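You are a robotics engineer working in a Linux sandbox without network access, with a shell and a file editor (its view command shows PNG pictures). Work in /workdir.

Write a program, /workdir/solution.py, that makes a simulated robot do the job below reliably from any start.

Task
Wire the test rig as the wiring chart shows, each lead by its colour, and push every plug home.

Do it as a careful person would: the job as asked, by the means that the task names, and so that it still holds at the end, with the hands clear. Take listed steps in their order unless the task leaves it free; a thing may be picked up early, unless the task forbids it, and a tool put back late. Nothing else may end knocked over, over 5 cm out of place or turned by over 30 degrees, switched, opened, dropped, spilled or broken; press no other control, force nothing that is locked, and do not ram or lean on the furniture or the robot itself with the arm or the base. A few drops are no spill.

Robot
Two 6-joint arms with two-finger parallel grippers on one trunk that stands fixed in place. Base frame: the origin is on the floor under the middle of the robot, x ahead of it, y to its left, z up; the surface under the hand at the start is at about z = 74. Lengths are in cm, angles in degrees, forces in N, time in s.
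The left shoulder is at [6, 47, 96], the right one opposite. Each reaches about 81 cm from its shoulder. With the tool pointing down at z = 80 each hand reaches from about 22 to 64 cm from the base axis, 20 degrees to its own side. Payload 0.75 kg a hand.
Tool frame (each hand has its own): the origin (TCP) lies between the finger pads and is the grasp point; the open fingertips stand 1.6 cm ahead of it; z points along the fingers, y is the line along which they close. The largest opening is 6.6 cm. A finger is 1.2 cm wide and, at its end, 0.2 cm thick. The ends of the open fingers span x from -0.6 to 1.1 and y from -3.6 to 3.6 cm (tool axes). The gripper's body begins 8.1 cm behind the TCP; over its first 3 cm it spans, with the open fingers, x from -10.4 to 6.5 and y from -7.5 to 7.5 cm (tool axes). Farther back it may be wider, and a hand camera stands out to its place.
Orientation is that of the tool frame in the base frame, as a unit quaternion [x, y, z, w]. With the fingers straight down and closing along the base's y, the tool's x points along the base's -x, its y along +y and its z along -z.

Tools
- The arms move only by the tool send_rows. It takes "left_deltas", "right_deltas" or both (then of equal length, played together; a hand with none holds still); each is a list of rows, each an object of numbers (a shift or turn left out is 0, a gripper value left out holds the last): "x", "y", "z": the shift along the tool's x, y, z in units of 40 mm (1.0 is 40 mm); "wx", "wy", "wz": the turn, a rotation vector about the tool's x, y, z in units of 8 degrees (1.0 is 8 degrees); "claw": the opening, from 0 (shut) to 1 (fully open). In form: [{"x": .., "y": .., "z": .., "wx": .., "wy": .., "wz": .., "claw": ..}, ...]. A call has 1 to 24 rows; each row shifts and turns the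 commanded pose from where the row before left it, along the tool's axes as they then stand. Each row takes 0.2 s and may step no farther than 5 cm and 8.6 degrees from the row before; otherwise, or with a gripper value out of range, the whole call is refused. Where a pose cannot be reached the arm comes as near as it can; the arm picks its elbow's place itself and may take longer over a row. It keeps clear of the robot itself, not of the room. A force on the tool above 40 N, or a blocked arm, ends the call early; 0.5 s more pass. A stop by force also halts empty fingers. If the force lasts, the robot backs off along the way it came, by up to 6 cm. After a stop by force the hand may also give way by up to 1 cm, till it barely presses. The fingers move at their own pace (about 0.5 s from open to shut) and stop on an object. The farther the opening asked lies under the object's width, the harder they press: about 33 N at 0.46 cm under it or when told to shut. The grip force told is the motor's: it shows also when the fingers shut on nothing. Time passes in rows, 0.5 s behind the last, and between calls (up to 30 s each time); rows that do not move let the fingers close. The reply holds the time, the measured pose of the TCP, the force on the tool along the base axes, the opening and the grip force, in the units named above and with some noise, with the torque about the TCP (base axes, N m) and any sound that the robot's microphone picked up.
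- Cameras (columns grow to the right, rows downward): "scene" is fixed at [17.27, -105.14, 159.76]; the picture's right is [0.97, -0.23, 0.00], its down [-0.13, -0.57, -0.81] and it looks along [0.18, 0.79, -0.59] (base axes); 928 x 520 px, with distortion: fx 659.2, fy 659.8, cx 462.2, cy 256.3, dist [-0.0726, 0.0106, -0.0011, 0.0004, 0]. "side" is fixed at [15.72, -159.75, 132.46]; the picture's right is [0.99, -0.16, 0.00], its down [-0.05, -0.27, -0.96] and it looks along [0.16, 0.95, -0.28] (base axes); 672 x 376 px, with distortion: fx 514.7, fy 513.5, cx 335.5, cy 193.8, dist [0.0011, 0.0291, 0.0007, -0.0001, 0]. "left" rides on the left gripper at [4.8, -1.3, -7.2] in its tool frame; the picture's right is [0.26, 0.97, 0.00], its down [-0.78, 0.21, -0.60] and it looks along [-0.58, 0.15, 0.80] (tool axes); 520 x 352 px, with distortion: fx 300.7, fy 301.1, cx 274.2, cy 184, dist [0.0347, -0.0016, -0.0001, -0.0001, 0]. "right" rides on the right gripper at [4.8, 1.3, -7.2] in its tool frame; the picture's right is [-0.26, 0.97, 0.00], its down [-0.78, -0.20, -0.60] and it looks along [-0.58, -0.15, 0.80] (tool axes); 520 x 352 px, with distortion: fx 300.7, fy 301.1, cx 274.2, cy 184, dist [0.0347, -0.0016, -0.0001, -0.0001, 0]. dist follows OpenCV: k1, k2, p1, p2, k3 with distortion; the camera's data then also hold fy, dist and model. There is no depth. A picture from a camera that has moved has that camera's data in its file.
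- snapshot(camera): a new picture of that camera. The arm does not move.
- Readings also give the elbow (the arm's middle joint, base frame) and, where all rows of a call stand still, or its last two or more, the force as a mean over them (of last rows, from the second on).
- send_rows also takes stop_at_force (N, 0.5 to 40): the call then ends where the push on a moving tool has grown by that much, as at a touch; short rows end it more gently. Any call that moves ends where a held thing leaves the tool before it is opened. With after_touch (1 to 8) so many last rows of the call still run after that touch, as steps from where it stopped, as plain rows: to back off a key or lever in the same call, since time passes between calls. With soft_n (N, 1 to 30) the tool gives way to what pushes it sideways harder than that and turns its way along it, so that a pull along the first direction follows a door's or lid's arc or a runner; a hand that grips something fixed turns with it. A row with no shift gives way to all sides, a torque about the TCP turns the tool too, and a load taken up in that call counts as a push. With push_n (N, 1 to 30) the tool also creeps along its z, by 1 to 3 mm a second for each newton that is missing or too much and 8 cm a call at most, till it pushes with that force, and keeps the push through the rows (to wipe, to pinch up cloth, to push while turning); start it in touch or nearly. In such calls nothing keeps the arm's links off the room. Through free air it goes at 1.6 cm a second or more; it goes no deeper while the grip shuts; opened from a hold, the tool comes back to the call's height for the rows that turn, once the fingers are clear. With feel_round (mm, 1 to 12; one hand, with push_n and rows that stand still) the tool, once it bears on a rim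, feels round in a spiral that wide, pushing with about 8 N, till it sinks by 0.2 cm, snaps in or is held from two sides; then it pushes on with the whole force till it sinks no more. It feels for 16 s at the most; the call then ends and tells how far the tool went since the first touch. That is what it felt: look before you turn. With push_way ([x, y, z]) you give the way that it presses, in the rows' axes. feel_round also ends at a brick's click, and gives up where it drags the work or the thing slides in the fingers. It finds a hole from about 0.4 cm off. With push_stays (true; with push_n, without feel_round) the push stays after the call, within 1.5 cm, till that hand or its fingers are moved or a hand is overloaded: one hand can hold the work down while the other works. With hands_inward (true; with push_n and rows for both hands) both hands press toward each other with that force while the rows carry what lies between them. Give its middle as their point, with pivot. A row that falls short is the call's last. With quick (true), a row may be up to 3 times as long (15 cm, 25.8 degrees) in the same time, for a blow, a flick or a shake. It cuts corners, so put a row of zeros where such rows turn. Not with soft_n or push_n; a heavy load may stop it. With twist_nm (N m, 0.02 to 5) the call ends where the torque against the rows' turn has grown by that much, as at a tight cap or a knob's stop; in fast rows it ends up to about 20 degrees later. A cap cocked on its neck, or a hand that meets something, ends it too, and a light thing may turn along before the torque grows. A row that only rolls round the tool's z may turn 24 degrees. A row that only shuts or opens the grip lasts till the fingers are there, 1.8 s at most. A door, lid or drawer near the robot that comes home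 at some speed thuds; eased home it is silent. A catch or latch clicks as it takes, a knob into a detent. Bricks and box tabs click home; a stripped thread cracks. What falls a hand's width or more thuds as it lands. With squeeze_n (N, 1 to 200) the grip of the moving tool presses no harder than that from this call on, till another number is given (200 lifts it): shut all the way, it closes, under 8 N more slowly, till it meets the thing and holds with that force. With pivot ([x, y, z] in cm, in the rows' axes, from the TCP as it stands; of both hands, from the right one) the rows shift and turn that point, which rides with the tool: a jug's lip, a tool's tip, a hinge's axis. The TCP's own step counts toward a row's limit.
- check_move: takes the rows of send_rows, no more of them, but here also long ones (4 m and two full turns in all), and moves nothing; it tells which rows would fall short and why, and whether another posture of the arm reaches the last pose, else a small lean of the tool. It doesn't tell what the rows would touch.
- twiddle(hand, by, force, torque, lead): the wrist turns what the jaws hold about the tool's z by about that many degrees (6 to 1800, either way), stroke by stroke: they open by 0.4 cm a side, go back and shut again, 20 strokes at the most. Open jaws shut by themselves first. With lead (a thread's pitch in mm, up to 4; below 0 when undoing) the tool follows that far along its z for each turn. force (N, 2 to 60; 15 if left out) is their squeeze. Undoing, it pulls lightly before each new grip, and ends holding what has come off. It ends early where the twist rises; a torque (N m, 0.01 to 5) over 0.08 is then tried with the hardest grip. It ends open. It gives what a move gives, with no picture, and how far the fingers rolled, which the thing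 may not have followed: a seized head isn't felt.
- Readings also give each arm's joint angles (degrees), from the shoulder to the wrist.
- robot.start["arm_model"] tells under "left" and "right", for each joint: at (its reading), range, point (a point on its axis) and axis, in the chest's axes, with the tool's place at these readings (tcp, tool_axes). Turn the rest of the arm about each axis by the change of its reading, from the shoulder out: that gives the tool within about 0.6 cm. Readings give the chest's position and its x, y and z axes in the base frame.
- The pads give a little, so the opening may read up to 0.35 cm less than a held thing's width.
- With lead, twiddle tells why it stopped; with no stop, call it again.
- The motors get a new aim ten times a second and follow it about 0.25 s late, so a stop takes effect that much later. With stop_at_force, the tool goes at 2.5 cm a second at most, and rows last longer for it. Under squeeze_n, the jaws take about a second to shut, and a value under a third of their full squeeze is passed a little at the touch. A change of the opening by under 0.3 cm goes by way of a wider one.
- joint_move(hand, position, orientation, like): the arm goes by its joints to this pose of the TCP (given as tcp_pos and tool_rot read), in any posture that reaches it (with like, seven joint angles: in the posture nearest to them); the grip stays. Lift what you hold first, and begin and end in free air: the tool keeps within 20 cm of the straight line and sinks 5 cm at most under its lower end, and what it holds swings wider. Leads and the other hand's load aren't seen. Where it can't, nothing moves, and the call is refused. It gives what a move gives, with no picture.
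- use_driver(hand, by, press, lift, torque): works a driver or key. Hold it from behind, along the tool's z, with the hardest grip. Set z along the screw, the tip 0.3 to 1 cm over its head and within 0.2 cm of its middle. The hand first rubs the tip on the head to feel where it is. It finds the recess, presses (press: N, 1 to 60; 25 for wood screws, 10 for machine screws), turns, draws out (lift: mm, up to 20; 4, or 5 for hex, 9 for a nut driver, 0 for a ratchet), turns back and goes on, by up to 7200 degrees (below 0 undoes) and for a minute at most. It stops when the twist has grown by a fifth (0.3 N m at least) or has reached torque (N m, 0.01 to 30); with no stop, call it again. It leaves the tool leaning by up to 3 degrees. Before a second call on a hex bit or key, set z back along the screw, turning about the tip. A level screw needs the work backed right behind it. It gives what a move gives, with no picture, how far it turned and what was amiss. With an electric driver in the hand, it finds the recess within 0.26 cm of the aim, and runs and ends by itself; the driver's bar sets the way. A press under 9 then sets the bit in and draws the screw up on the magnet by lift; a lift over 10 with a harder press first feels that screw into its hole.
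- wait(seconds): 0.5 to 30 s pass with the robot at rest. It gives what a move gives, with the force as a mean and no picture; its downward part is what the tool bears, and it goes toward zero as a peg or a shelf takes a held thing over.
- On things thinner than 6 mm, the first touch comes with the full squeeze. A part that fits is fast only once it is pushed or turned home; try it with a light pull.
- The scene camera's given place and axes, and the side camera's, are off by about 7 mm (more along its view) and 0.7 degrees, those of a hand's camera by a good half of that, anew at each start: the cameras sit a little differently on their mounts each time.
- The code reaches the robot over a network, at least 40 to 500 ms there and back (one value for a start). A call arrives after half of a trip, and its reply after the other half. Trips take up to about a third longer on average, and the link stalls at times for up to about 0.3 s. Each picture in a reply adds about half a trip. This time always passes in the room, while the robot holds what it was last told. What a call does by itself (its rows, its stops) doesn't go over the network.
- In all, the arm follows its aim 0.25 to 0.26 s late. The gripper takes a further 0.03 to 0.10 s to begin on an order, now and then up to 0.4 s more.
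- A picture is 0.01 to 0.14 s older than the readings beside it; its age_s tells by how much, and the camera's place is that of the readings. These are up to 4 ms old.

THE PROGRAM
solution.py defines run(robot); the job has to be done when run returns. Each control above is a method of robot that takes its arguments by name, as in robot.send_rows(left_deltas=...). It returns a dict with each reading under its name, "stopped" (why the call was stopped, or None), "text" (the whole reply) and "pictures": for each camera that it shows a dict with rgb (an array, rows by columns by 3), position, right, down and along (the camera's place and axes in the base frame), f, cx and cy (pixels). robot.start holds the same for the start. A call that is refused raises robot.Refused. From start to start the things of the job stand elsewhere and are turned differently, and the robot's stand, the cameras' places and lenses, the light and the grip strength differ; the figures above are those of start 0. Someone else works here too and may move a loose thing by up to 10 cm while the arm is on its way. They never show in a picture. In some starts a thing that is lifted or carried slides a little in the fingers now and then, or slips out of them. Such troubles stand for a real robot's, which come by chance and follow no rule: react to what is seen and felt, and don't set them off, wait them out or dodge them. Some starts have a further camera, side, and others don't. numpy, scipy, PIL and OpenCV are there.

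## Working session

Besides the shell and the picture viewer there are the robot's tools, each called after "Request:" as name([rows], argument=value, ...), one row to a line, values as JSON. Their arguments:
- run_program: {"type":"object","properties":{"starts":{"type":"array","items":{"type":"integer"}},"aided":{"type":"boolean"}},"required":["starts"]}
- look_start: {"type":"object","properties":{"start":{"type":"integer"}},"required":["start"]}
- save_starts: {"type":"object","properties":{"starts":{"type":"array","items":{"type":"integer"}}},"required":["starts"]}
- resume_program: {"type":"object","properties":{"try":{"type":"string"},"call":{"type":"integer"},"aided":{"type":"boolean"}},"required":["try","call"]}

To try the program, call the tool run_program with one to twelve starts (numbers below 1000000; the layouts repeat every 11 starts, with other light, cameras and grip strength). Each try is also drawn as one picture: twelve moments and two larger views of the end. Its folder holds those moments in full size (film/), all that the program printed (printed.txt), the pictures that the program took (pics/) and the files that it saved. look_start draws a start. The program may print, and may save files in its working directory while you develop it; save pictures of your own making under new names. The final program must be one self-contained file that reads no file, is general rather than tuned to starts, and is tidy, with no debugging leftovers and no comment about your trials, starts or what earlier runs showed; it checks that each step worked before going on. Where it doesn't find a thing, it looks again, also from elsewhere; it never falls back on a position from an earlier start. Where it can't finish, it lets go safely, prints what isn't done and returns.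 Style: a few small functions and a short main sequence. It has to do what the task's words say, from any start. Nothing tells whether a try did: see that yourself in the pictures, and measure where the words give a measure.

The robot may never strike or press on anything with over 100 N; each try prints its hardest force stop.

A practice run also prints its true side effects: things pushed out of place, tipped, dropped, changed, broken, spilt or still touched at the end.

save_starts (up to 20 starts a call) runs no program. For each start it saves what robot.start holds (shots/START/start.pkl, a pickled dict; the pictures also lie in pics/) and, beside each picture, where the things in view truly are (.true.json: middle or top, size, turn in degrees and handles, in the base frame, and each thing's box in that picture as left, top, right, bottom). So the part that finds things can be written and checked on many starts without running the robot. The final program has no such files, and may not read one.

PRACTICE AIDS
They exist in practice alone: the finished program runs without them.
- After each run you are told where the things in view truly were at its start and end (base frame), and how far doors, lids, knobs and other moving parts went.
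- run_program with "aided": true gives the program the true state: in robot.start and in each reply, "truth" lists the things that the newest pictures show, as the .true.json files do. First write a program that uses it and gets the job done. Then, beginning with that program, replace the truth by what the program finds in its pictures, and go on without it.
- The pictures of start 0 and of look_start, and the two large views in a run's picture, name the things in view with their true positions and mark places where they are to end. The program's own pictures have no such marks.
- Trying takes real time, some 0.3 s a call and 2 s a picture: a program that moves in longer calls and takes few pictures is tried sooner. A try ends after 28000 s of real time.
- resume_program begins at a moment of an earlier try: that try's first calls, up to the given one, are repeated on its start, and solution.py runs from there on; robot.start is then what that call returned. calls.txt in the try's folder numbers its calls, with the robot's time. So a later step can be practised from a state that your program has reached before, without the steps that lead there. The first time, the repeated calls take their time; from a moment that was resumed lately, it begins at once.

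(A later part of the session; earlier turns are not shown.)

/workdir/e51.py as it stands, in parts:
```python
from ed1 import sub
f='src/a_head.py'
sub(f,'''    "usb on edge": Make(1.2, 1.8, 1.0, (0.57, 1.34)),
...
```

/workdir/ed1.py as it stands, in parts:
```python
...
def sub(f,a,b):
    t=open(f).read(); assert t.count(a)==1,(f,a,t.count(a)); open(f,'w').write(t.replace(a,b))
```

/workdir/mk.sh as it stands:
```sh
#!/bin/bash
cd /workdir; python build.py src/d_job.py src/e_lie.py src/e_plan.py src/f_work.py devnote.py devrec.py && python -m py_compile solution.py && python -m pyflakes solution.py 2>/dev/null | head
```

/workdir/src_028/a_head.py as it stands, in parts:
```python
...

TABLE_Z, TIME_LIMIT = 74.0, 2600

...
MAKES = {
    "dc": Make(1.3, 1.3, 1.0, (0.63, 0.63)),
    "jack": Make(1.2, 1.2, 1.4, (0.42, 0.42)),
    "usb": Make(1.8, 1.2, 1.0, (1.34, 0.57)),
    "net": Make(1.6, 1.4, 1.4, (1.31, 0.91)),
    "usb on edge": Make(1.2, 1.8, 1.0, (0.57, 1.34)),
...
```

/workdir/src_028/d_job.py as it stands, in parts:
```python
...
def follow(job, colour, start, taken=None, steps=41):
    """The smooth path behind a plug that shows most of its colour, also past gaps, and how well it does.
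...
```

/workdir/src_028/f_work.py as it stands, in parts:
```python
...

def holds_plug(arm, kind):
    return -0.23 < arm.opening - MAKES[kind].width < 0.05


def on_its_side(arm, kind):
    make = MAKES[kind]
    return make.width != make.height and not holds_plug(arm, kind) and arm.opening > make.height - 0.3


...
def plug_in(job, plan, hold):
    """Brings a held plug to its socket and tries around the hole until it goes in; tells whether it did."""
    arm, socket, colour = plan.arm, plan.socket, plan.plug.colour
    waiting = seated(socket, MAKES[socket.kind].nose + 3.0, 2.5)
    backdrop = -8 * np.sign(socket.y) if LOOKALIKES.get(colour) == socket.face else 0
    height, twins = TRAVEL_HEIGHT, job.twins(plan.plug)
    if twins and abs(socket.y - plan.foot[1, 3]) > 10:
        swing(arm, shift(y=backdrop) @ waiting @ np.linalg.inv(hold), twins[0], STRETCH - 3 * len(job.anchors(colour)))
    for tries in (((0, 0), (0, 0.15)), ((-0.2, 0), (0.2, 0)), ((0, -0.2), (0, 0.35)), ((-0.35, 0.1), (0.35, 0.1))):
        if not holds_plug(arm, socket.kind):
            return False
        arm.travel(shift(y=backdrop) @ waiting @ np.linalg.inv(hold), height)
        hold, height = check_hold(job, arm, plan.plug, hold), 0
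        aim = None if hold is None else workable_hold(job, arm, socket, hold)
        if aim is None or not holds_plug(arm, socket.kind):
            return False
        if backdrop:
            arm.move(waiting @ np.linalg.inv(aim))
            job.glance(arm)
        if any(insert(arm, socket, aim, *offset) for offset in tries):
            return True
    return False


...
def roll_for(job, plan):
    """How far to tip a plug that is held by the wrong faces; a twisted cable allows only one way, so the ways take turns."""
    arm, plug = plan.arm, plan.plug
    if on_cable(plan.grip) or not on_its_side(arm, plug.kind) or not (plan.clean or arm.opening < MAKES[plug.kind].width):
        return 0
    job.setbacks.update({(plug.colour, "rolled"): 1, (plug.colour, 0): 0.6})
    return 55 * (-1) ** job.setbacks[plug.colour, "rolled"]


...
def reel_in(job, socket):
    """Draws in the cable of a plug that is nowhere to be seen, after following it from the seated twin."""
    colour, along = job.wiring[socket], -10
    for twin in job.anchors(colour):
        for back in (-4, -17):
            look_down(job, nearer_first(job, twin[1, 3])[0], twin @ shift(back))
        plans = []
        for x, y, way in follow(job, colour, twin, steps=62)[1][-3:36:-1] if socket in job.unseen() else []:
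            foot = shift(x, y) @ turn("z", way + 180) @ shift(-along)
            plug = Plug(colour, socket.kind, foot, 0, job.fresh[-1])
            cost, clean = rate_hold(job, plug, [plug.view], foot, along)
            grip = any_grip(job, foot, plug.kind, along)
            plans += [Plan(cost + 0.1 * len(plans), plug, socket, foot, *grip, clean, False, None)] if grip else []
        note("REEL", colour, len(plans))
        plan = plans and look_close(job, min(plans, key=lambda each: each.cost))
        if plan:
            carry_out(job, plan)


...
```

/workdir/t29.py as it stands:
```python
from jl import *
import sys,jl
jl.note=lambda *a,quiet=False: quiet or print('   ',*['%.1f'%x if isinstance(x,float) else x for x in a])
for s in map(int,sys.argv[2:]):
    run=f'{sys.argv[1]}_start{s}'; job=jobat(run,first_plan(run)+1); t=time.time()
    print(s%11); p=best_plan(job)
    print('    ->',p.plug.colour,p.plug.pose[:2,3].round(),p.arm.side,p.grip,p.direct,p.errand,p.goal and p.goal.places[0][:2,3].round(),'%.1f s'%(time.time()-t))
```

```bash
cd /workdir && cat ed1.py && cat > e53.py <<'E'
from ed1 import sub
f='src/f_work.py'
sub(f,'''def holds_plug(arm, kind):
    return -0.23 < arm.opening - MAKES[kind].width < 0.05


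def on_its_side(arm, kind):
    make = MAKES[kind]
    return make.width != make.height and not holds_plug(arm, kind) and arm.opening > make.height - 0.3
''','''def holds_plug(job, plan):
    """Whether the fingers hold just the plug; a square one that keeps rolling onto an edge may be held by its diagonal."""
    make = MAKES[plan.plug.kind]
    diagonal = make.width == make.height and job.setbacks[plan.plug.colour] > 0.8
    return -0.23 < plan.arm.opening - make.width < (0.45 if diagonal else 0.05)


def on_its_side(job, plan):
    make = MAKES[plan.plug.kind]
    return make.width != make.height and not holds_plug(job, plan) and plan.arm.opening > make.height - 0.3
''')
sub(f,'''        if not holds_plug(arm, socket.kind):
            return False
        arm.travel''','''        if not holds_plug(job, plan):
            return False
        arm.travel''')
sub(f,'if aim is None or not holds_plug(arm, socket.kind):','if aim is None or not holds_plug(job, plan):')
sub(f,'not on_its_side(arm, plug.kind)','not on_its_side(job, plan)')
sub(f,'''        plans = []
        for x, y, way in follow(''','''        plans, inward = [], 7 * (job.setbacks[colour, "reeled"] % 4)
        job.setbacks[colour, "reeled"] += 1
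        for x, y, way in follow(''')
sub(f,'cost + 0.1 * len(plans), plug','cost + 0.1 * abs(len(plans) - inward), plug')
sub('src/a_head.py','74.0, 2600','74.0, 3600')
E
python e53.py && grep -n "holds_plug\|on_its_side" src/*.py dev*.py; cat mk.sh devnote.py devrec.py fin.py; cat src/b_view.py
```

```text
import re
def sub(f,a,b):
    t=open(f).read(); assert t.count(a)==1,(f,a,t.count(a)); open(f,'w').write(t.replace(a,b))
src/f_work.py:120:def holds_plug(job, plan):
src/f_work.py:127:def on_its_side(job, plan):
src/f_work.py:129:    return make.width != make.height and not holds_plug(job, plan) and plan.arm.opening > make.height - 0.3
src/f_work.py:204:        if not holds_plug(job, plan):
src/f_work.py:209:        if aim is None or not holds_plug(job, plan):
src/f_work.py:229:    if on_cable(plan.grip) or not on_its_side(job, plan) or not (plan.clean or arm.opening < MAKES[plug.kind].width):
#!/bin/bash
cd /workdir; python build.py src/d_job.py src/e_lie.py src/e_plan.py src/f_work.py devnote.py devrec.py && python -m py_compile solution.py && python -m pyflakes solution.py 2>/dev/null | head

import time

NOTES=[]
def note(*a,quiet=False):
    def f(x):
        if isinstance(x,(float,np.floating)): return '%.2f'%x
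        if isinstance(x,tuple): return '('+' '.join(map(f,x))+')'
        return str(x)
    if not quiet:
        n=len(REC.log)-1 if 'REC' in globals() else 0
        with open('notes.txt','a') as o: print(n,*map(f,a),file=o)
def extra(r):
    t=' | '.join(l for l in r['text'].split('\n') if not l.startswith(('time_s','left','right','chest','stopped')))
    return t.replace('the left tool went since the first touch','went').replace('the right tool went since the first touch','went')+' | '+str(r['stopped']).split('): ')[-1].split(';')[0]

# ---- dev recorder
import pickle as _pickle, traceback as _tb
np.set_printoptions(precision=2, suppress=True, linewidth=200)
def _strip(r):
    r = dict(r)
    if r.get("pictures"):
        r["pictures"] = {k: {a: b for a, b in p.items() if a != "rgb"} for k, p in r["pictures"].items()}
    return r
class _Rec:
    def __init__(s, robot):
        s._r = robot; s.start = robot.start; s.Refused = robot.Refused; s.log = [("start", {}, _strip(robot.start))]
    def __getattr__(s, name):
        f = getattr(s._r, name)
        def call(**kw):
            try: r = f(**kw)
            except s.Refused as e:
                s.log.append((name, kw, {"refused": str(e)})); raise
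            s.log.append((name, kw, _strip(r))); return r
        return call
_run = run
import builtins as _b
def run(robot):
    global REC
    REC = rec = _Rec(robot)
    try: _run(rec)
    except Exception: print(_tb.format_exc())
    finally: _pickle.dump(rec.log, open("log.pkl", "wb")); _pickle.dump(_VIEWS, open("views.pkl", "wb"))
_VIEWS, _LOOKS = {}, []
def _state(job):
    return dict(done=[s.name for s in job.done],wiring={s.name:c for s,c in job.wiring.items()},setbacks={getattr(k,"name",k):v for k,v in job.setbacks.items()},views=_LOOKS[::-1][:30],
        plugs=[(p.colour,p.kind,p.pose,p.quality,p.view.picture['index']) for p in job.plugs],parked=[a.side for a in job.parked],
        arms=[dict(calibration=a.calibration,joints=a.joints,reported=a.reported,covariance=a.covariance,opening=a.opening,rig_guess=a.rig_guess) for a in job.arms])
_glance0, _look0 = Job.glance, Job.look
def _glance(job,arm,*a,**k):
    pic,view=_glance0(job,arm,*a,**k); i=pic.picture['index']=len(REC.log)-1
    _VIEWS[i]=dict(pose=pic.pose,joints=pic.joints,opening=pic.opening,side=arm.side,tic=arm.tool_in_camera(),cal=arm.calibration,file=pic.picture.get('file'),lens={k:v for k,v in pic.picture.items() if k!='rgb'},kind='glance',**_state(job))
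    return pic,view
def _look(job,arm,*a,**k):
    v=_look0(job,arm,*a,**k); i=len(REC.log)-1; _LOOKS.append(i); _VIEWS[i].update(_state(job),kind='look'); return v
Job.glance, Job.look = _glance, _look
import re,ast
mods='a_head b_view b2_plugs c_arm d_job e_lie e_plan f_work'.split()
text=''.join(open(f'src/{m}.py').read() for m in mods)
lines=[l for l in text.split('\n') if not re.match(r'\s*note\(',l) and not l.rstrip().endswith('# dev')]
text='\n'.join(lines)
text=re.sub(r'\n+(# -{20,})',r'\n\n\n\1',text)
text=re.sub(r'\n{4,}','\n\n\n',text).rstrip('\n')+'\n'
ast.parse(text)
assert 'note(' not in text
open('final.py','w').write(text)
print(len(text.split('\n')),'lines; longest',max(map(len,text.split('\n'))))

# ---------------------------------------------------------------- pictures

# Edge points with their tangents, outward directions, expected change of colour and weights.
Outline = namedtuple("Outline", "points tangents outward change weights")
Fit = namedtuple("Fit", "pose step information agreeing share")


class View:
    """A picture, with the readings of the hand that took it."""

    def __init__(self, picture, joints=None, opening=None):
        self.picture, self.joints, self.opening = picture, joints, opening
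        axes = np.array([picture["right"], picture["down"], picture["along"]]).T
        self.reported = pose(Rotation.from_matrix(axes).as_matrix(), picture["position"])
        self.rgb = cv2.GaussianBlur(picture["rgb"].astype(np.float32), (0, 0), 0.7)
        self.clear = np.ones(self.rgb.shape[:2], np.float32)
        self.pose = None

    def pixels(self, frame, points):
        """Projects points of a frame that is given in the camera's axes."""
        points = carry(frame, points)
        flat = points[..., :2] / np.maximum(points[..., 2:], 0.5)
        radius = np.minimum((flat ** 2).sum(-1, keepdims=True), 3)
        lens = self.picture
        k1, k2 = lens.get("dist", (0, 0))[:2]
        focal = (lens["f"], lens.get("fy", lens["f"]))
        return flat * (1 + k1 * radius + k2 * radius ** 2) * focal + (lens["cx"], lens["cy"])

    def project(self, points):
        """Projects points of the rig's frame."""
        return self.pixels(np.linalg.inv(self.pose), points)

    def sees(self, pixels):
        return sample(self.clear, pixels, cv2.BORDER_CONSTANT) > 0.99

    def without(self, frame, solids, margin=4):
        """The same view with convex solids hidden; their frame is given in the camera's axes."""
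        view = copy(self)
        view.clear = self.clear.copy()
        for corners in solids:
            if carry(frame, corners)[:, 2].min() > 0.5:
                hull = cv2.convexHull(np.clip(self.pixels(frame, corners), -4000, 4000).round().astype(np.int32))
                cv2.fillConvexPoly(view.clear, hull, 0)
                cv2.polylines(view.clear, [hull], True, 0, 2 * margin)
        return view


def sample(image, pixels, border=cv2.BORDER_REPLICATE):
    """Interpolates an image at any array of pixel positions."""
    flat = np.asarray(pixels, np.float32).reshape(-1, 2)
    padded = np.concatenate([flat, np.zeros((256 - len(flat) % 256, 2), np.float32)])
    values = cv2.remap(image, padded.reshape(-1, 256, 2), None, cv2.INTER_LINEAR, borderMode=border)
    return values.reshape(-1, *image.shape[2:])[:len(flat)].reshape(pixels.shape[:-1] + image.shape[2:])


def edge_normals(view, frame, outline):
    pixels = view.pixels(frame, outline.points)
    along = view.pixels(frame, outline.points + 0.01 * outline.tangents) - pixels
    out = view.pixels(frame, outline.points + 0.01 * outline.outward) - pixels
    normals = unit(np.c_[along[:, 1], -along[:, 0]])
    return pixels, normals * np.sign((normals * out).sum(1, keepdims=True))


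def find_edges(image, pixels, normals, change, reach):
    """Looks along each normal for the expected change; gives where it is and how strong."""
    offsets = np.arange(-reach - 1, reach + 1.01, 0.5)
    profiles = sample(image, pixels[:, None] + offsets[:, None] * normals[:, None])
    slopes = np.atleast_3d(profiles[:, 2:] - profiles[:, :-2])
    response = np.einsum("ntc,nc->nt", slopes, change)
    before, here, after = response[:, :-2], response[:, 1:-1], response[:, 2:]
    peaks = here * ((here >= before) & (here > after))
    best = (peaks * np.exp(-0.5 * (offsets[2:-2] / reach) ** 2)).argmax(1)
    pick = np.arange(len(best)), best
    bend = np.minimum(before - 2 * here + after, -1e-6)
    offset = offsets[2:-2][best] + np.clip(0.25 * (before - after)[pick] / bend[pick], -0.25, 0.25)
    return pixels + offset[:, None] * normals, peaks[pick]


def fit_outline(view, image, guess, outline_at, covariance, reaches):
    """Moves a model, guessed in the camera's axes, until its outline lies on the image's edges."""
    prior, step, information = np.linalg.inv(covariance), np.zeros(6), np.zeros((6, 6))
    for reach in reaches:
        frame = guess @ nudge(step)
        outline = outline_at(frame)
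        pixels, normals = edge_normals(view, frame, outline)
        seen = view.sees(pixels)
        found, strength = find_edges(image, pixels, normals, outline.change, reach)
        usable = seen & (strength > 4)

        def misfit(trial):
            return ((view.pixels(guess @ nudge(trial), outline.points) - found) * normals).sum(1)

        slope = derivative(misfit, step)
        for tolerance in (reach, reach / 2, reach / 3, reach / 3):
            residual = misfit(step)
            weight = usable * outline.weights / (1 + (residual / tolerance) ** 2) ** 2
            information = slope.T @ (slope * weight[:, None])
            step = step - np.linalg.solve(information + prior, slope.T @ (weight * residual) + prior @ step)
    agreeing = int((usable & (abs(residual) < 1.2)).sum())
    return Fit(guess @ nudge(step), step, information, agreeing, agreeing / max(seen.sum(), 1))


# ---------------------------------------------------------------- the fingers

TIP_Z, TIP_FRONT, TIP_BACK = 1.65, -0.153, 0.8


def finger_corners(opening, side, up):
    """A finger's front inner and back outer edge, so far up from its tip."""
    return (np.array([TIP_FRONT - 0.352 * up, side * (opening / 2 + 0.094 * up), TIP_Z - up]),
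            np.array([TIP_BACK + 0.204 * up, side * (opening / 2 + 0.276 + 0.422 * up), TIP_Z - up]))


def finger_outline(opening):
    rows = []
    for side in (1, -1):
        front, back = finger_corners(opening, side, 0)
        to_front, to_back = np.array(finger_corners(opening, side, 1)) - (front, back)
        rows += [(front + (x, 0, 0), (1, 0, 0), (0, -side, 0)) for x in np.linspace(0.15, 0.8, 6)]
        rows += [(front + up * to_front, to_front, (-1, 0, 0)) for up in np.linspace(0.3, 3.5, 10)]
        rows += [(back + up * to_back, to_back, (0, 0, 1)) for up in np.linspace(0.2, 2.2, 10)]
    return Outline(*np.array(rows, float).transpose(1, 0, 2), np.ones((len(rows), 1)), np.full(len(rows), 4.0))


def finger_solids(opening, sides=(1, -1)):
    """The corners of each finger's blade and knuckle."""
    solids = []
    for side in sides:
        edges = [finger_corners(opening, side, up) for up in (0, 1.5, 3, 4.5, 6)]
        solids.append([(a[0], b[1], a[2]) for pair in edges for a in pair for b in pair])
        solids.append([(x, side * (opening / 2 + y), z) for x, z in ((2.1, -3.8), (2.7, -4.7), (0, -6)) for y in (0.55, 3.1)])
    return solids


# ---------------------------------------------------------------- the rig

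def rig_outline():
    rows = []

    def add(y, z, dy, dz, change, weight):
        rows.append((0, y, z, 0, -dz, dy, 0, dy, dz, *unit(np.array(change, float)), weight))

    def rectangle(y, size, change, counts):
        for sign in (1, -1):
            for t in np.linspace(-0.35, 0.35, counts[0]):
                add(y + t * size[0], SOCKET_Z + sign * size[1] / 2, 0, sign, change, 2)
            for t in np.linspace(-0.35, 0.35, counts[1]):
                add(y + sign * size[0] / 2, SOCKET_Z + t * size[1], sign, 0, change, 2)

    for name, middle, width, _, colour, _ in DEVICES:
        for y in np.arange(-width / 2 + 0.7, width / 2 - 0.5, 0.8):
            add(middle + y, FOOT_Z, 0, -1, np.subtract(STEEL, colour), 0.1)
        for socket in SOCKETS:
            if socket.name.startswith(name):
                hole = MAKES[socket.kind].hole
                rectangle(socket.y, PLATE, np.subtract(colour, STEEL), (6, 6))
                if hole[0] != hole[1]:
                    rectangle(socket.y, hole, (1, 1, 1), (4, 2))
                    continue
                for angle in np.arange(8) * np.pi / 4:
                    dy, dz = np.cos(angle), np.sin(angle)
                    add(socket.y + dy * hole[0] / 2, SOCKET_Z + dz * hole[0] / 2, dy, dz, (1, 1, 1), 2)
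    table = np.array(rows)
    return Outline(table[:, :3], table[:, 3:6], table[:, 6:9], table[:, 9:12], table[:, 12])


RIG = rig_outline()


def locate_rig(pictures):
    """Roughly where the rig stands in the base frame: where the pictures best show its row of coloured devices."""
    spots = [((x, middle + share * width, z), colour if z else STEEL)
             for _, middle, width, _, colour, _ in DEVICES for share in np.linspace(-0.4, 0.4, 5)
             for x, z in ((0, 1), (0, 5), (1.5, 6), (-1.5, 0), (-3, 0))]
    points, colours = np.array(spots).transpose(1, 0, 2)
    places, scores = grid(np.arange(30, 75), np.arange(-25, 26), [TABLE_Z]), 0
    for view in map(View, pictures):
        shown = sample(view.rgb, view.pixels(np.linalg.inv(view.reported), places[:, None] + points))
        scores += unit((shown - shown.mean(1, keepdims=True)).reshape(len(places), -1)) @ colours.ravel()
    return shift(*places[scores.argmax()])


def rig_guesses(view, guess, covariance, count):
    """Poses of the rig, within the covariance, whose outlines match the picture best."""
    smooth = cv2.GaussianBlur(view.rgb, (0, 0), 1.5)
    slopes = np.concatenate([cv2.Sobel(smooth, cv2.CV_32F, *way) / 8 for way in ((1, 0), (0, 1))], 2)
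    slopes *= view.clear[..., None] / (np.linalg.norm(slopes, axis=2, keepdims=True) + 4)
    span, size = 20, np.array(view.clear.shape[::-1])
    slopes = np.pad(slopes[::2, ::2], ((2 * span + 1,) * 2, (2 * span + 1,) * 2, (0, 0)))
    trials = np.random.default_rng(0).multivariate_normal(np.zeros(6), covariance, count)
    scored = []
    for trial in trials:
        frame = guess @ nudge(trial)
        pixels, normals = edge_normals(view, frame, RIG)
        near = ((pixels > -2 * span) & (pixels < size + 2 * span - 2)).all(1)
        wanted = np.c_[RIG.change * normals[:, :1], RIG.change * normals[:, 1:]].astype(np.float32)
        score = np.zeros((2 * span + 1,) * 2, np.float32)
        for (x, y), want in zip((pixels[near] / 2).round().astype(int) + span + 1, wanted[near]):
            score += slopes[y:y + 2 * span + 1, x:x + 2 * span + 1] @ want
        down, right = (np.array(np.unravel_index(score.argmax(), score.shape)) - span) * 2 / view.picture["f"]
        scored.append((score.max(), nudge((-down, right, 0, 0, 0, 0)) @ frame))
    return [frame for _, frame in sorted(scored, key=lambda item: -item[0])[:6]]
```

```bash
cd /workdir && ./mk.sh && cp -r src src_029 && python t29.py 026 66 2>&1 | tail -5; grep -c prank solution.py
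```

```text
0
    over or>bl@-27,14 unclear 0
    order 20.2 gr(-37/-43>-42/-48) re(41/35>52/46) ye or pu(5/-1>-18/-24) bl wh pu gr re
    -> green [ -7. -43.] right Grip(along=-0.4, tilt=16, facing=False) True Errand(colour='green', moves=[(1, -47.5), (0, -42)], patience=6) [ -7. -48.] 4.6 s
0
```

Request:
run_program(starts=[121,122,123,124,125,126,127,128,129,130,131,132])

```text
start 121: the program ran to its end; ended at 1004 s after 609 calls; force stops 0; side effects: none; picture: runs/029_start121/film.png
truly, at the start (base frame, cm): red lead middle [36.0, 39.3, 74.3]; red plug middle [48.0, 42.7, 74.6], turned -89.0 degrees; red plug middle [48.2, 36.5, 74.6], turned -89.0 degrees; orange lead middle [35.6, 17.8, 74.7]; orange plug middle [47.8, 17.9, 74.6], turned -101.0 degrees; orange plug middle [46.6, 11.8, 74.6], turned -101.0 degrees; blue lead middle [26.2, 18.0, 74.2]; blue plug middle [36.3, 25.8, 74.7], turned -67.0 degrees; blue plug middle [38.7, 20.1, 74.7], turned -67.0 degrees; white lead middle [34.0, -6.0, 74.3]; white plug middle [46.5, -5.1, 74.6], turned -100.0 degrees; white plug middle [45.4, -11.2, 74.6], turned -100.0 degrees; purple lead middle [39.1, 7.8, 74.3]; purple plug middle [51.6, 6.4, 74.6], turned -111.0 degrees; purple plug middle [49.4, 0.6, 74.6], turned -111.0 degrees; green lead middle [36.4, -37.9, 74.3]
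truly, at the end (base frame, cm): red lead middle [44.7, 23.8, 76.6]; red plug middle [53.8, 10.4, 77.3], turned -90.0 degrees; red plug middle [53.8, 37.3, 77.2], turned -89.0 degrees; orange lead middle [42.0, 37.0, 75.8]; orange plug middle [53.8, 41.7, 77.2], turned -90.0 degrees; orange plug middle [53.8, 30.2, 77.2], turned -90.0 degrees; blue lead middle [42.6, 15.9, 75.6]; blue plug middle [54.0, 25.8, 77.2], turned -89.0 degrees; blue plug middle [54.0, 6.0, 77.2], turned -90.0 degrees; white lead middle [42.2, 10.3, 75.5]; white plug middle [53.8, 18.3, 77.1], turned -90.0 degrees; white plug middle [53.8, 1.6, 77.2], turned -91.0 degrees; purple lead middle [42.0, -8.4, 75.5]; purple plug middle [53.7, -2.7, 77.3], turned -91.0 degrees; purple plug middle [53.8, -15.0, 77.3], turned -91.0 degrees; green lead middle [43.8, -15.1, 75.8]

start 122: the program ran to its end; ended at 1182 s after 694 calls; force stops 0; side effects: none; picture: runs/029_start122/film.png
truly, at the start (base frame, cm): red lead middle [33.1, 37.8, 74.3]; red plug middle [44.9, 42.1, 74.6], turned -85.0 degrees; red plug middle [45.5, 35.9, 74.6], turned -85.0 degrees; orange lead middle [37.8, 18.1, 74.8]; orange plug middle [50.1, 19.4, 74.6], turned -99.0 degrees; orange plug middle [49.1, 13.2, 74.6], turned -99.0 degrees; blue lead middle [29.7, 17.3, 74.3]; blue plug middle [41.8, 21.0, 74.7], turned -87.0 degrees; blue plug middle [42.1, 14.8, 74.7], turned -87.0 degrees; white lead middle [34.2, -5.6, 74.4]; white plug middle [47.0, -6.9, 74.6], turned -110.0 degrees; white plug middle [44.1, -12.6, 74.6], turned -108.0 degrees; purple lead middle [33.7, -1.0, 74.4]; purple plug middle [44.1, 6.1, 74.6], turned -73.0 degrees; purple plug middle [46.0, 0.2,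 74.6], turned -72.0 degrees; green lead middle [34.8, -38.9, 74.3]
truly, at the end (base frame, cm): red lead middle [44.7, 23.9, 76.6]; red plug middle [53.8, 10.4, 77.3], turned -90.0 degrees; red plug middle [53.8, 37.3, 77.2], turned -90.0 degrees; orange lead middle [42.0, 36.3, 75.8]; orange plug middle [53.8, 41.7, 77.2], turned -89.0 degrees; orange plug middle [53.8, 30.2, 77.3], turned -90.0 degrees; blue lead middle [42.6, 16.0, 75.6]; blue plug middle [54.0, 25.8, 77.2], turned -90.0 degrees; blue plug middle [54.0, 6.0, 77.3], turned -90.0 degrees; white lead middle [42.2, 10.1, 75.7]; white plug middle [53.8, 18.3, 77.2], turned -90.0 degrees; white plug middle [53.8, 1.6, 77.3], turned -89.0 degrees; purple lead middle [42.0, -8.6, 75.5]; purple plug middle [53.8, -2.8, 77.3], turned -90.0 degrees; purple plug middle [53.8, -15.1, 77.2], turned -90.0 degrees; green lead middle [43.8, -15.1, 75.8]

start 123: the program ran to its end; ended at 1366 s after 771 calls; force stops 0; side effects: none; picture: runs/029_start123/film.png
truly, at the start (base frame, cm): red lead middle [37.5, 41.0, 74.4]; red plug middle [50.2, 45.3, 74.6], turned -82.0 degrees; red plug middle [48.7, 40.0, 74.6], turned -80.0 degrees; orange lead middle [31.5, 15.1, 74.3]; orange plug middle [43.4, 19.3, 74.6], turned -85.0 degrees; orange plug middle [43.9, 13.1, 74.6], turned -85.0 degrees; blue lead middle [41.0, 33.4, 74.4]; blue plug middle [53.4, 33.9, 74.7], turned -103.0 degrees; blue plug middle [52.6, 27.8, 74.7], turned -102.0 degrees; white lead middle [38.5, -9.0, 74.3]; white plug middle [50.4, -5.4, 74.6], turned -87.0 degrees; white plug middle [50.7, -11.6, 74.6], turned -87.0 degrees; purple lead middle [40.2, 3.0, 74.3]; purple plug middle [52.0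, 7.2, 74.6], turned -85.0 degrees; purple plug middle [52.6, 1.0, 74.6], turned -85.0 degrees; green lead middle [29.4, -33.2, 74.4]
truly, at the end (base frame, cm): red lead middle [44.6, 23.8, 76.7]; red plug middle [53.7, 10.4, 77.3], turned -90.0 degrees; red plug middle [53.7, 37.3, 77.2], turned -90.0 degrees; orange lead middle [41.9, 36.4, 75.5]; orange plug middle [53.8, 41.7, 77.2], turned -90.0 degrees; orange plug middle [53.8, 30.2, 77.2], turned -90.0 degrees; blue lead middle [42.5, 16.1, 75.4]; blue plug middle [53.9, 25.8, 77.2], turned -90.0 degrees; blue plug middle [53.9, 6.0, 77.2], turned -90.0 degrees; white lead middle [42.2, 10.1, 75.5]; white plug middle [53.7, 18.3, 77.0], turned -90.0 degrees; white plug middle [53.7, 1.6, 77.3], turned -90.0 degrees; purple lead middle [41.9, -8.6, 75.5]; purple plug middle [53.7, -2.8, 77.2], turned -89.0 degrees; purple plug middle [53.7, -15.1, 77.3], turned -90.0 degrees; green lead middle [43.8, -15.1, 75.8]

start 124: the program ran to its end; ended at 1007 s after 606 calls; force stops 0; side effects: none; picture: runs/029_start124/film.png
truly, at the start (base frame, cm): red lead middle [34.0, 35.4, 74.4]; red plug middle [42.3, 45.0, 74.6], turned -59.0 degrees; red plug middle [45.6, 39.7, 74.6], turned -58.0 degrees; orange lead middle [33.7, 14.4, 74.3]; orange plug middle [44.4, 17.5, 74.6], turned -70.0 degrees; orange plug middle [46.5, 11.7, 74.6], turned -70.0 degrees; blue lead middle [29.1, 31.9, 74.4]; blue plug middle [41.8, 33.2, 74.7], turned -97.0 degrees; blue plug middle [40.6, 27.0, 74.7], turned -99.0 degrees; white lead middle [35.6, -5.9, 74.3]; white plug middle [47.4, -1.8, 74.6], turned -85.0 degrees; white plug middle [47.9, -8.0, 74.6], turned -86.0 degrees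; purple lead middle [27.2, 9.1, 74.3]; purple plug middle [39.8, 8.7, 74.6], turned -106.0 degrees; purple plug middle [38.0, 2.7, 74.6], turned -106.0 degrees; green lead middle [34.8, -21.3, 74.3]
truly, at the end (base frame, cm): red lead middle [38.7, 28.7, 75.6]; red plug middle [48.7, 42.3, 77.3], turned -89.0 degrees; red plug middle [48.8, 15.4, 77.2], turned -90.0 degrees; orange lead middle [38.3, 41.1, 75.7]; orange plug middle [48.8, 35.2, 77.2], turned -90.0 degrees; orange plug middle [48.8, 46.7, 77.3], turned -90.0 degrees; blue lead middle [37.6, 20.8, 75.4]; blue plug middle [49.0, 30.8, 77.2], turned -89.0 degrees; blue plug middle [49.0, 11.0, 77.2], turned -90.0 degrees; white lead middle [37.2, 15.2, 75.6]; white plug middle [48.8, 23.3, 77.2], turned -89.0 degrees; white plug middle [48.7, 6.7, 77.2], turned -90.0 degrees; purple lead middle [37.0, -3.6, 75.5]; purple plug middle [48.8, 2.2, 77.2], turned -90.0 degrees; purple plug middle [48.8, -10.0, 77.2], turned -91.0 degrees; green lead middle [37.2, -9.5, 75.6]

start 125: the program ran to its end; ended at 1145 s after 717 calls; force stops 0; side effects: none; picture: runs/029_start125/film.png
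truly, at the start (base frame, cm): red lead middle [28.0, 47.7, 74.3]; red plug middle [40.2, 44.9, 74.6], turned -117.0 degrees; red plug middle [37.3, 39.4, 74.6], turned -117.0 degrees; orange lead middle [27.4, 25.8, 74.4]; orange plug middle [39.0, 20.8, 74.7], turned -118.0 degrees; orange plug middle [35.1, 16.2, 74.7], turned -128.0 degrees; blue lead middle [31.0, 24.3, 74.4]; blue plug middle [40.3, 33.0, 74.7], turned -65.0 degrees; blue plug middle [43.2, 27.4, 74.7], turned -60.0 degrees; white lead middle [26.2, -9.9, 74.3]; white plug middle [36.8, -3.3, 74.6], turned -72.0 degrees; white plug middle [38.7, -9.2, 74.6], turned -72.0 degrees; purple lead middle [34.0, 3.6, 74.3]; purple plug middle [46.6, 3.7, 74.6], turned -104.0 degrees; purple plug middle [45.1, -2.3, 74.6], turned -104.0 degrees; green lead middle [35.6, -36.4, 74.3]
truly, at the end (base frame, cm): red lead middle [39.7, 29.0, 76.6]; red plug middle [48.8, 15.4, 77.2], turned -91.0 degrees; red plug middle [48.8, 42.3, 77.2], turned -90.0 degrees; orange lead middle [36.9, 41.5, 75.5]; orange plug middle [48.8, 46.7, 77.2], turned -89.0 degrees; orange plug middle [48.8, 35.2, 77.2], turned -90.0 degrees; blue lead middle [37.6, 21.0, 75.4]; blue plug middle [48.9, 30.8, 77.2], turned -90.0 degrees; blue plug middle [49.0, 11.0, 77.2], turned -90.0 degrees; white lead middle [37.2, 15.1, 75.6]; white plug middle [48.8, 23.3, 77.2], turned -89.0 degrees; white plug middle [48.8, 6.6, 77.2], turned -90.0 degrees; purple lead middle [36.9, -3.7, 75.6]; purple plug middle [48.8, 2.2, 77.2], turned -89.0 degrees; purple plug middle [48.8, -10.1, 77.3], turned -91.0 degrees; green lead middle [37.2, -9.6, 75.6]

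start 126: the program ran to its end; ended at 928 s after 626 calls; force stops 0; side effects: none; picture: runs/029_start126/film.png
truly, at the start (base frame, cm): red lead middle [27.8, 41.5, 74.3]; red plug middle [39.5, 45.8, 74.6], turned -84.0 degrees; red plug middle [40.1, 39.6, 74.6], turned -84.0 degrees; orange lead middle [27.9, 16.3, 74.5]; orange plug middle [39.0, 11.0, 75.1], turned -128.0 degrees; orange plug middle [36.9, 7.9, 74.7], turned -120.0 degrees; blue lead middle [34.4, 13.7, 74.3]; blue plug middle [46.3, 18.6, 74.7], turned -88.0 degrees; blue plug middle [46.9, 12.3, 74.7], turned -80.0 degrees; white lead middle [29.9, -5.5, 74.3]; white plug middle [42.4, -5.4, 74.6], turned -104.0 degrees; white plug middle [40.9, -11.5, 74.6], turned -104.0 degrees; purple lead middle [34.4, 3.4, 74.3]; purple plug middle [46.6, 6.2, 74.6], turned -90.0 degrees; purple plug middle [46.4, 0.0, 74.6], turned -92.0 degrees; green lead middle [31.0, -34.7, 74.3]
truly, at the end (base frame, cm): red lead middle [39.7, 23.9, 76.6]; red plug middle [48.8, 10.4, 77.2], turned -90.0 degrees; red plug middle [48.8, 37.3, 77.3], turned -90.0 degrees; orange lead middle [36.9, 36.7, 76.0]; orange plug middle [48.7, 41.7, 77.3], turned -89.0 degrees; orange plug middle [48.7, 30.2, 77.3], turned 178.0 degrees; blue lead middle [37.5, 15.7, 75.6]; blue plug middle [48.9, 25.8, 77.2], turned -89.0 degrees; blue plug middle [49.0, 6.0, 77.2], turned -90.0 degrees; white lead middle [37.2, 10.1, 75.6]; white plug middle [48.8, 18.2, 77.2], turned -89.0 degrees; white plug middle [48.7, 1.6, 77.2], turned -90.0 degrees; purple lead middle [37.0, -8.6, 75.4]; purple plug middle [48.8, -2.8, 77.3], turned -90.0 degrees; purple plug middle [48.8, -15.1, 77.2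], turned -90.0 degrees; green lead middle [38.8, -15.0, 75.6]

start 127: the program ran to its end; ended at 1112 s after 681 calls; force stops 0; side effects: none; picture: runs/029_start127/film.png
truly, at the start (base frame, cm): red lead middle [34.5, 52.2, 74.3]; red plug middle [46.9, 50.3, 74.6], turned -113.0 degrees; red plug middle [44.4, 44.6, 74.6], turned -113.0 degrees; orange lead middle [31.5, 16.3, 74.4]; orange plug middle [42.5, 22.3, 74.6], turned -75.0 degrees; orange plug middle [44.0, 16.3, 74.6], turned -75.0 degrees; blue lead middle [35.8, 27.1, 74.3]; blue plug middle [47.2, 32.6, 74.7], turned -79.0 degrees; blue plug middle [48.4, 26.5, 74.7], turned -79.0 degrees; white lead middle [34.8, -0.8, 74.3]; white plug middle [47.1, -3.3, 74.6], turned -116.0 degrees; white plug middle [44.4, -8.9, 74.6], turned -116.0 degrees; purple lead middle [40.6, 12.4, 74.3]; purple plug middle [52.8, 9.7, 74.6], turned -117.0 degrees; purple plug middle [50.0, 4.1, 74.6], turned -117.0 degrees; green lead middle [39.3, -21.5, 74.4]
truly, at the end (base frame, cm): red lead middle [44.7, 29.0, 76.6]; red plug middle [53.8, 15.4, 77.2], turned -90.0 degrees; red plug middle [53.8, 42.3, 77.3], turned -90.0 degrees; orange lead middle [41.9, 41.4, 75.6]; orange plug middle [53.8, 46.7, 77.3], turned -90.0 degrees; orange plug middle [53.8, 35.2, 77.3], turned -90.0 degrees; blue lead middle [42.5, 20.7, 75.7]; blue plug middle [53.9, 30.8, 77.3], turned -88.0 degrees; blue plug middle [54.0, 11.0, 77.2], turned -90.0 degrees; white lead middle [42.2, 15.1, 75.6]; white plug middle [53.8, 23.3, 77.3], turned -89.0 degrees; white plug middle [53.8, 6.6, 77.3], turned -90.0 degrees; purple lead middle [41.9, -3.8, 75.6]; purple plug middle [53.8, 2.2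, 77.2], turned -90.0 degrees; purple plug middle [53.8, -10.0, 77.2], turned -90.0 degrees; green lead middle [42.1, -9.6, 75.5]

start 128: the program ran to its end; ended at 1451 s after 778 calls; force stops 0; side effects: none; picture: runs/029_start128/film.png
truly, at the start (base frame, cm): red lead middle [35.5, 49.0, 74.3]; red plug middle [48.0, 48.0, 74.6], turned -109.0 degrees; red plug middle [46.0, 42.1, 74.6], turned -109.0 degrees; orange lead middle [29.0, 13.9, 74.3]; orange plug middle [38.4, 22.8, 74.6], turned -59.0 degrees; orange plug middle [40.5, 17.3, 74.7], turned -59.0 degrees; blue lead middle [34.7, 31.8, 74.3]; blue plug middle [46.7, 36.0, 74.7], turned -85.0 degrees; blue plug middle [47.2, 29.8, 74.7], turned -85.0 degrees; white lead middle [27.4, -8.0, 74.3]; white plug middle [38.2, -1.6, 74.6], turned -74.0 degrees; white plug middle [39.9, -7.6, 74.6], turned -74.0 degrees; purple lead middle [35.0, 8.2, 74.4]; purple plug middle [47.2, 10.9, 74.6], turned -89.0 degrees; purple plug middle [47.2, 4.9, 74.6], turned -93.0 degrees; green lead middle [35.8, -35.1, 74.3]
truly, at the end (base frame, cm): red lead middle [39.7, 28.9, 76.6]; red plug middle [48.8, 15.4, 77.3], turned -90.0 degrees; red plug middle [48.8, 42.3, 77.2], turned -89.0 degrees; orange lead middle [36.9, 41.2, 75.5]; orange plug middle [48.8, 46.7, 77.2], turned -90.0 degrees; orange plug middle [48.8, 35.2, 77.3], turned -90.0 degrees; blue lead middle [37.5, 20.7, 75.7]; blue plug middle [49.0, 30.7, 77.3], turned -89.0 degrees; blue plug middle [49.0, 11.0, 77.2], turned -90.0 degrees; white lead middle [37.3, 15.1, 75.5]; white plug middle [48.8, 23.3, 77.2], turned -90.0 degrees; white plug middle [48.8, 6.6, 77.2], turned -90.0 degrees; purple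 lead middle [37.0, -3.6, 75.6]; purple plug middle [48.8, 2.2, 77.3], turned -89.0 degrees; purple plug middle [48.8, -10.1, 77.3], turned -90.0 degrees; green lead middle [38.8, -10.0, 75.8]

start 129: the program ran to its end; ended at 1277 s after 734 calls; force stops 0; side effects: none; picture: runs/029_start129/film.png
truly, at the start (base frame, cm): red lead middle [27.8, 52.1, 74.3]; red plug middle [40.0, 49.2, 74.6], turned -118.0 degrees; red plug middle [37.1, 43.7, 74.6], turned -118.0 degrees; orange lead middle [33.7, 23.7, 74.3]; orange plug middle [46.3, 24.6, 74.6], turned -100.0 degrees; orange plug middle [45.1, 18.5, 74.6], turned -100.0 degrees; blue lead middle [35.0, 40.0, 74.3]; blue plug middle [47.6, 40.2, 74.7], turned -103.0 degrees; blue plug middle [46.3, 34.1, 74.7], turned -103.0 degrees; white lead middle [31.8, 2.5, 74.3]; white plug middle [43.9, -0.9, 74.6], turned -115.0 degrees; white plug middle [40.7, -6.1, 74.6], turned -119.0 degrees; purple lead middle [33.3, 6.4, 74.3]; purple plug middle [44.6, 11.4, 74.6], turned -84.0 degrees; purple plug middle [46.0, 5.3, 74.6], turned -82.0 degrees; green lead middle [27.9, -34.1, 74.3]
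truly, at the end (base frame, cm): red lead middle [39.9, 28.8, 76.6]; red plug middle [48.8, 15.4, 77.2], turned -89.0 degrees; red plug middle [48.8, 42.3, 77.2], turned -90.0 degrees; orange lead middle [36.9, 41.4, 75.5]; orange plug middle [48.7, 46.7, 77.2], turned -90.0 degrees; orange plug middle [48.8, 35.2, 77.2], turned -90.0 degrees; blue lead middle [37.6, 21.0, 75.5]; blue plug middle [49.0, 30.8, 77.2], turned -89.0 degrees; blue plug middle [48.9, 11.0, 77.2], turned -90.0 degrees; white lead middle [37.2, 15.3, 75.4]; white plug middle [48.8, 23.3, 77.3], turned -90.0 degrees; white plug middle [48.7, 6.7, 77.0], turned -92.0 degrees; purple lead middle [37.0, -3.6, 75.5]; purple plug middle [48.8, 2.2, 77.3], turned -90.0 degrees; purple plug middle [48.8, -10.1, 77.2], turned -91.0 degrees; green lead middle [37.1, -9.6, 75.6]

start 130: the program ran to its end; ended at 1133 s after 708 calls; force stops 0; side effects: none; picture: runs/029_start130/film.png
truly, at the start (base frame, cm): red lead middle [34.9, 32.2, 74.3]; red plug middle [44.3, 40.4, 74.6], turned -63.0 degrees; red plug middle [47.1, 34.9, 74.6], turned -63.0 degrees; orange lead middle [32.8, 8.6, 74.4]; orange plug middle [45.3, 9.5, 74.6], turned -100.0 degrees; orange plug middle [44.2, 3.3, 74.6], turned -100.0 degrees; blue lead middle [35.3, 22.4, 74.3]; blue plug middle [47.0, 27.3, 74.7], turned -82.0 degrees; blue plug middle [48.0, 21.1, 74.7], turned -82.0 degrees; white lead middle [31.5, -11.2, 74.4]; white plug middle [42.0, -4.1, 74.6], turned -69.0 degrees; white plug middle [43.8, -10.0, 74.6], turned -70.0 degrees; purple lead middle [40.4, 5.3, 74.3]; purple plug middle [52.8, 5.1, 74.6], turned -106.0 degrees; purple plug middle [51.3, -0.9, 74.6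], turned -105.0 degrees; green lead middle [30.8, -37.5, 74.3]
truly, at the end (base frame, cm): red lead middle [44.8, 23.9, 76.6]; red plug middle [53.8, 10.4, 77.2], turned -90.0 degrees; red plug middle [53.8, 37.3, 77.2], turned -89.0 degrees; orange lead middle [43.0, 35.9, 75.6]; orange plug middle [53.7, 30.2, 77.2], turned -90.0 degrees; orange plug middle [53.8, 41.7, 77.2], turned -90.0 degrees; blue lead middle [42.6, 16.0, 75.5]; blue plug middle [54.0, 25.8, 77.2], turned -90.0 degrees; blue plug middle [54.0, 6.0, 77.3], turned -90.0 degrees; white lead middle [42.2, 10.1, 75.7]; white plug middle [53.8, 18.3, 77.2], turned -90.0 degrees; white plug middle [53.8, 1.6, 77.2], turned -90.0 degrees; purple lead middle [42.0, -8.5, 75.5]; purple plug middle [53.8, -2.8, 77.2], turned -90.0 degrees; purple plug middle [53.7, -15.1, 77.3], turned -91.0 degrees; green lead middle [42.1, -14.6, 75.6]

start 131: the program ran to its end; ended at 1690 s after 930 calls; force stops 0; side effects: none; picture: runs/029_start131/film.png
truly, at the start (base frame, cm): red lead middle [37.9, 40.7, 74.3]; red plug middle [50.3, 42.6, 74.6], turned -96.0 degrees; red plug middle [49.6, 36.4, 74.6], turned -96.0 degrees; orange lead middle [36.9, 7.8, 74.5]; orange plug middle [45.3, 17.1, 74.7], turned -59.0 degrees; orange plug middle [48.7, 11.9, 74.6], turned -55.0 degrees; blue lead middle [39.7, 13.3, 74.4]; blue plug middle [48.1, 22.8, 74.7], turned -54.0 degrees; blue plug middle [51.5, 17.6, 74.7], turned -56.0 degrees; white lead middle [38.5, -15.9, 74.3]; white plug middle [47.1, -7.0, 74.6], turned -58.0 degrees; white plug middle [50.5, -12.1, 74.6], turned -58.0 degrees; purple lead middle [35.7, 6.4, 74.8]; purple plug middle [48.2, 7.0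, 74.7], turned -102.0 degrees; purple plug middle [47.0, 0.8, 74.6], turned -100.0 degrees; green lead middle [36.9, -32.2, 74.3]
truly, at the end (base frame, cm): red lead middle [44.8, 23.8, 76.6]; red plug middle [53.8, 10.4, 77.3], turned -89.0 degrees; red plug middle [53.8, 37.3, 77.2], turned -89.0 degrees; orange lead middle [41.9, 36.2, 75.4]; orange plug middle [53.8, 41.7, 77.2], turned -89.0 degrees; orange plug middle [53.8, 30.2, 77.2], turned -90.0 degrees; blue lead middle [42.6, 16.0, 75.5]; blue plug middle [54.0, 25.8, 77.2], turned -90.0 degrees; blue plug middle [54.0, 6.0, 77.2], turned -90.0 degrees; white lead middle [44.0, 9.6, 75.7]; white plug middle [53.7, 1.6, 77.2], turned -92.0 degrees; white plug middle [53.8, 18.3, 77.2], turned -90.0 degrees; purple lead middle [41.9, -8.8, 75.4]; purple plug middle [53.7, -2.8, 77.2], turned -90.0 degrees; purple plug middle [53.7, -15.1, 77.3], turned -91.0 degrees; green lead middle [42.2, -14.6, 75.6]

start 132: the program ran to its end; ended at 1149 s after 624 calls; force stops 0; side effects: none; picture: runs/029_start132/film.png
truly, at the start (base frame, cm): red lead middle [36.0, 39.3, 74.3]; red plug middle [48.0, 42.7, 74.6], turned -89.0 degrees; red plug middle [48.2, 36.5, 74.6], turned -89.0 degrees; orange lead middle [35.6, 17.8, 74.7]; orange plug middle [47.8, 17.9, 74.6], turned -101.0 degrees; orange plug middle [46.6, 11.8, 74.6], turned -101.0 degrees; blue lead middle [26.2, 18.0, 74.2]; blue plug middle [36.3, 25.8, 74.7], turned -67.0 degrees; blue plug middle [38.7, 20.1, 74.7], turned -67.0 degrees; white lead middle [34.0, -6.0, 74.3]; white plug middle [46.5, -5.1, 74.6], turned -100.0 degrees; white plug middle [45.4, -11.2, 74.6], turned -100.0 degrees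; purple lead middle [39.1, 7.8, 74.3]; purple plug middle [51.6, 6.4, 74.6], turned -111.0 degrees; purple plug middle [49.4, 0.6, 74.6], turned -111.0 degrees; green lead middle [36.4, -37.9, 74.3]
truly, at the end (base frame, cm): red lead middle [44.7, 23.8, 76.6]; red plug middle [53.8, 10.4, 77.3], turned -90.0 degrees; red plug middle [53.8, 37.3, 77.2], turned -89.0 degrees; orange lead middle [42.0, 36.9, 75.7]; orange plug middle [53.8, 41.7, 77.2], turned -90.0 degrees; orange plug middle [53.8, 30.2, 77.2], turned -90.0 degrees; blue lead middle [42.6, 15.7, 75.5]; blue plug middle [54.0, 25.8, 77.2], turned -89.0 degrees; blue plug middle [54.0, 6.0, 77.2], turned -90.0 degrees; white lead middle [42.2, 10.1, 75.6]; white plug middle [53.8, 18.3, 77.3], turned -89.0 degrees; white plug middle [53.8, 1.6, 77.2], turned -90.0 degrees; purple lead middle [42.0, -8.4, 75.4]; purple plug middle [53.8, -2.8, 77.2], turned -90.0 degrees; purple plug middle [53.7, -15.0, 77.3], turned -90.0 degrees; green lead middle [43.8, -15.1, 75.7]
```

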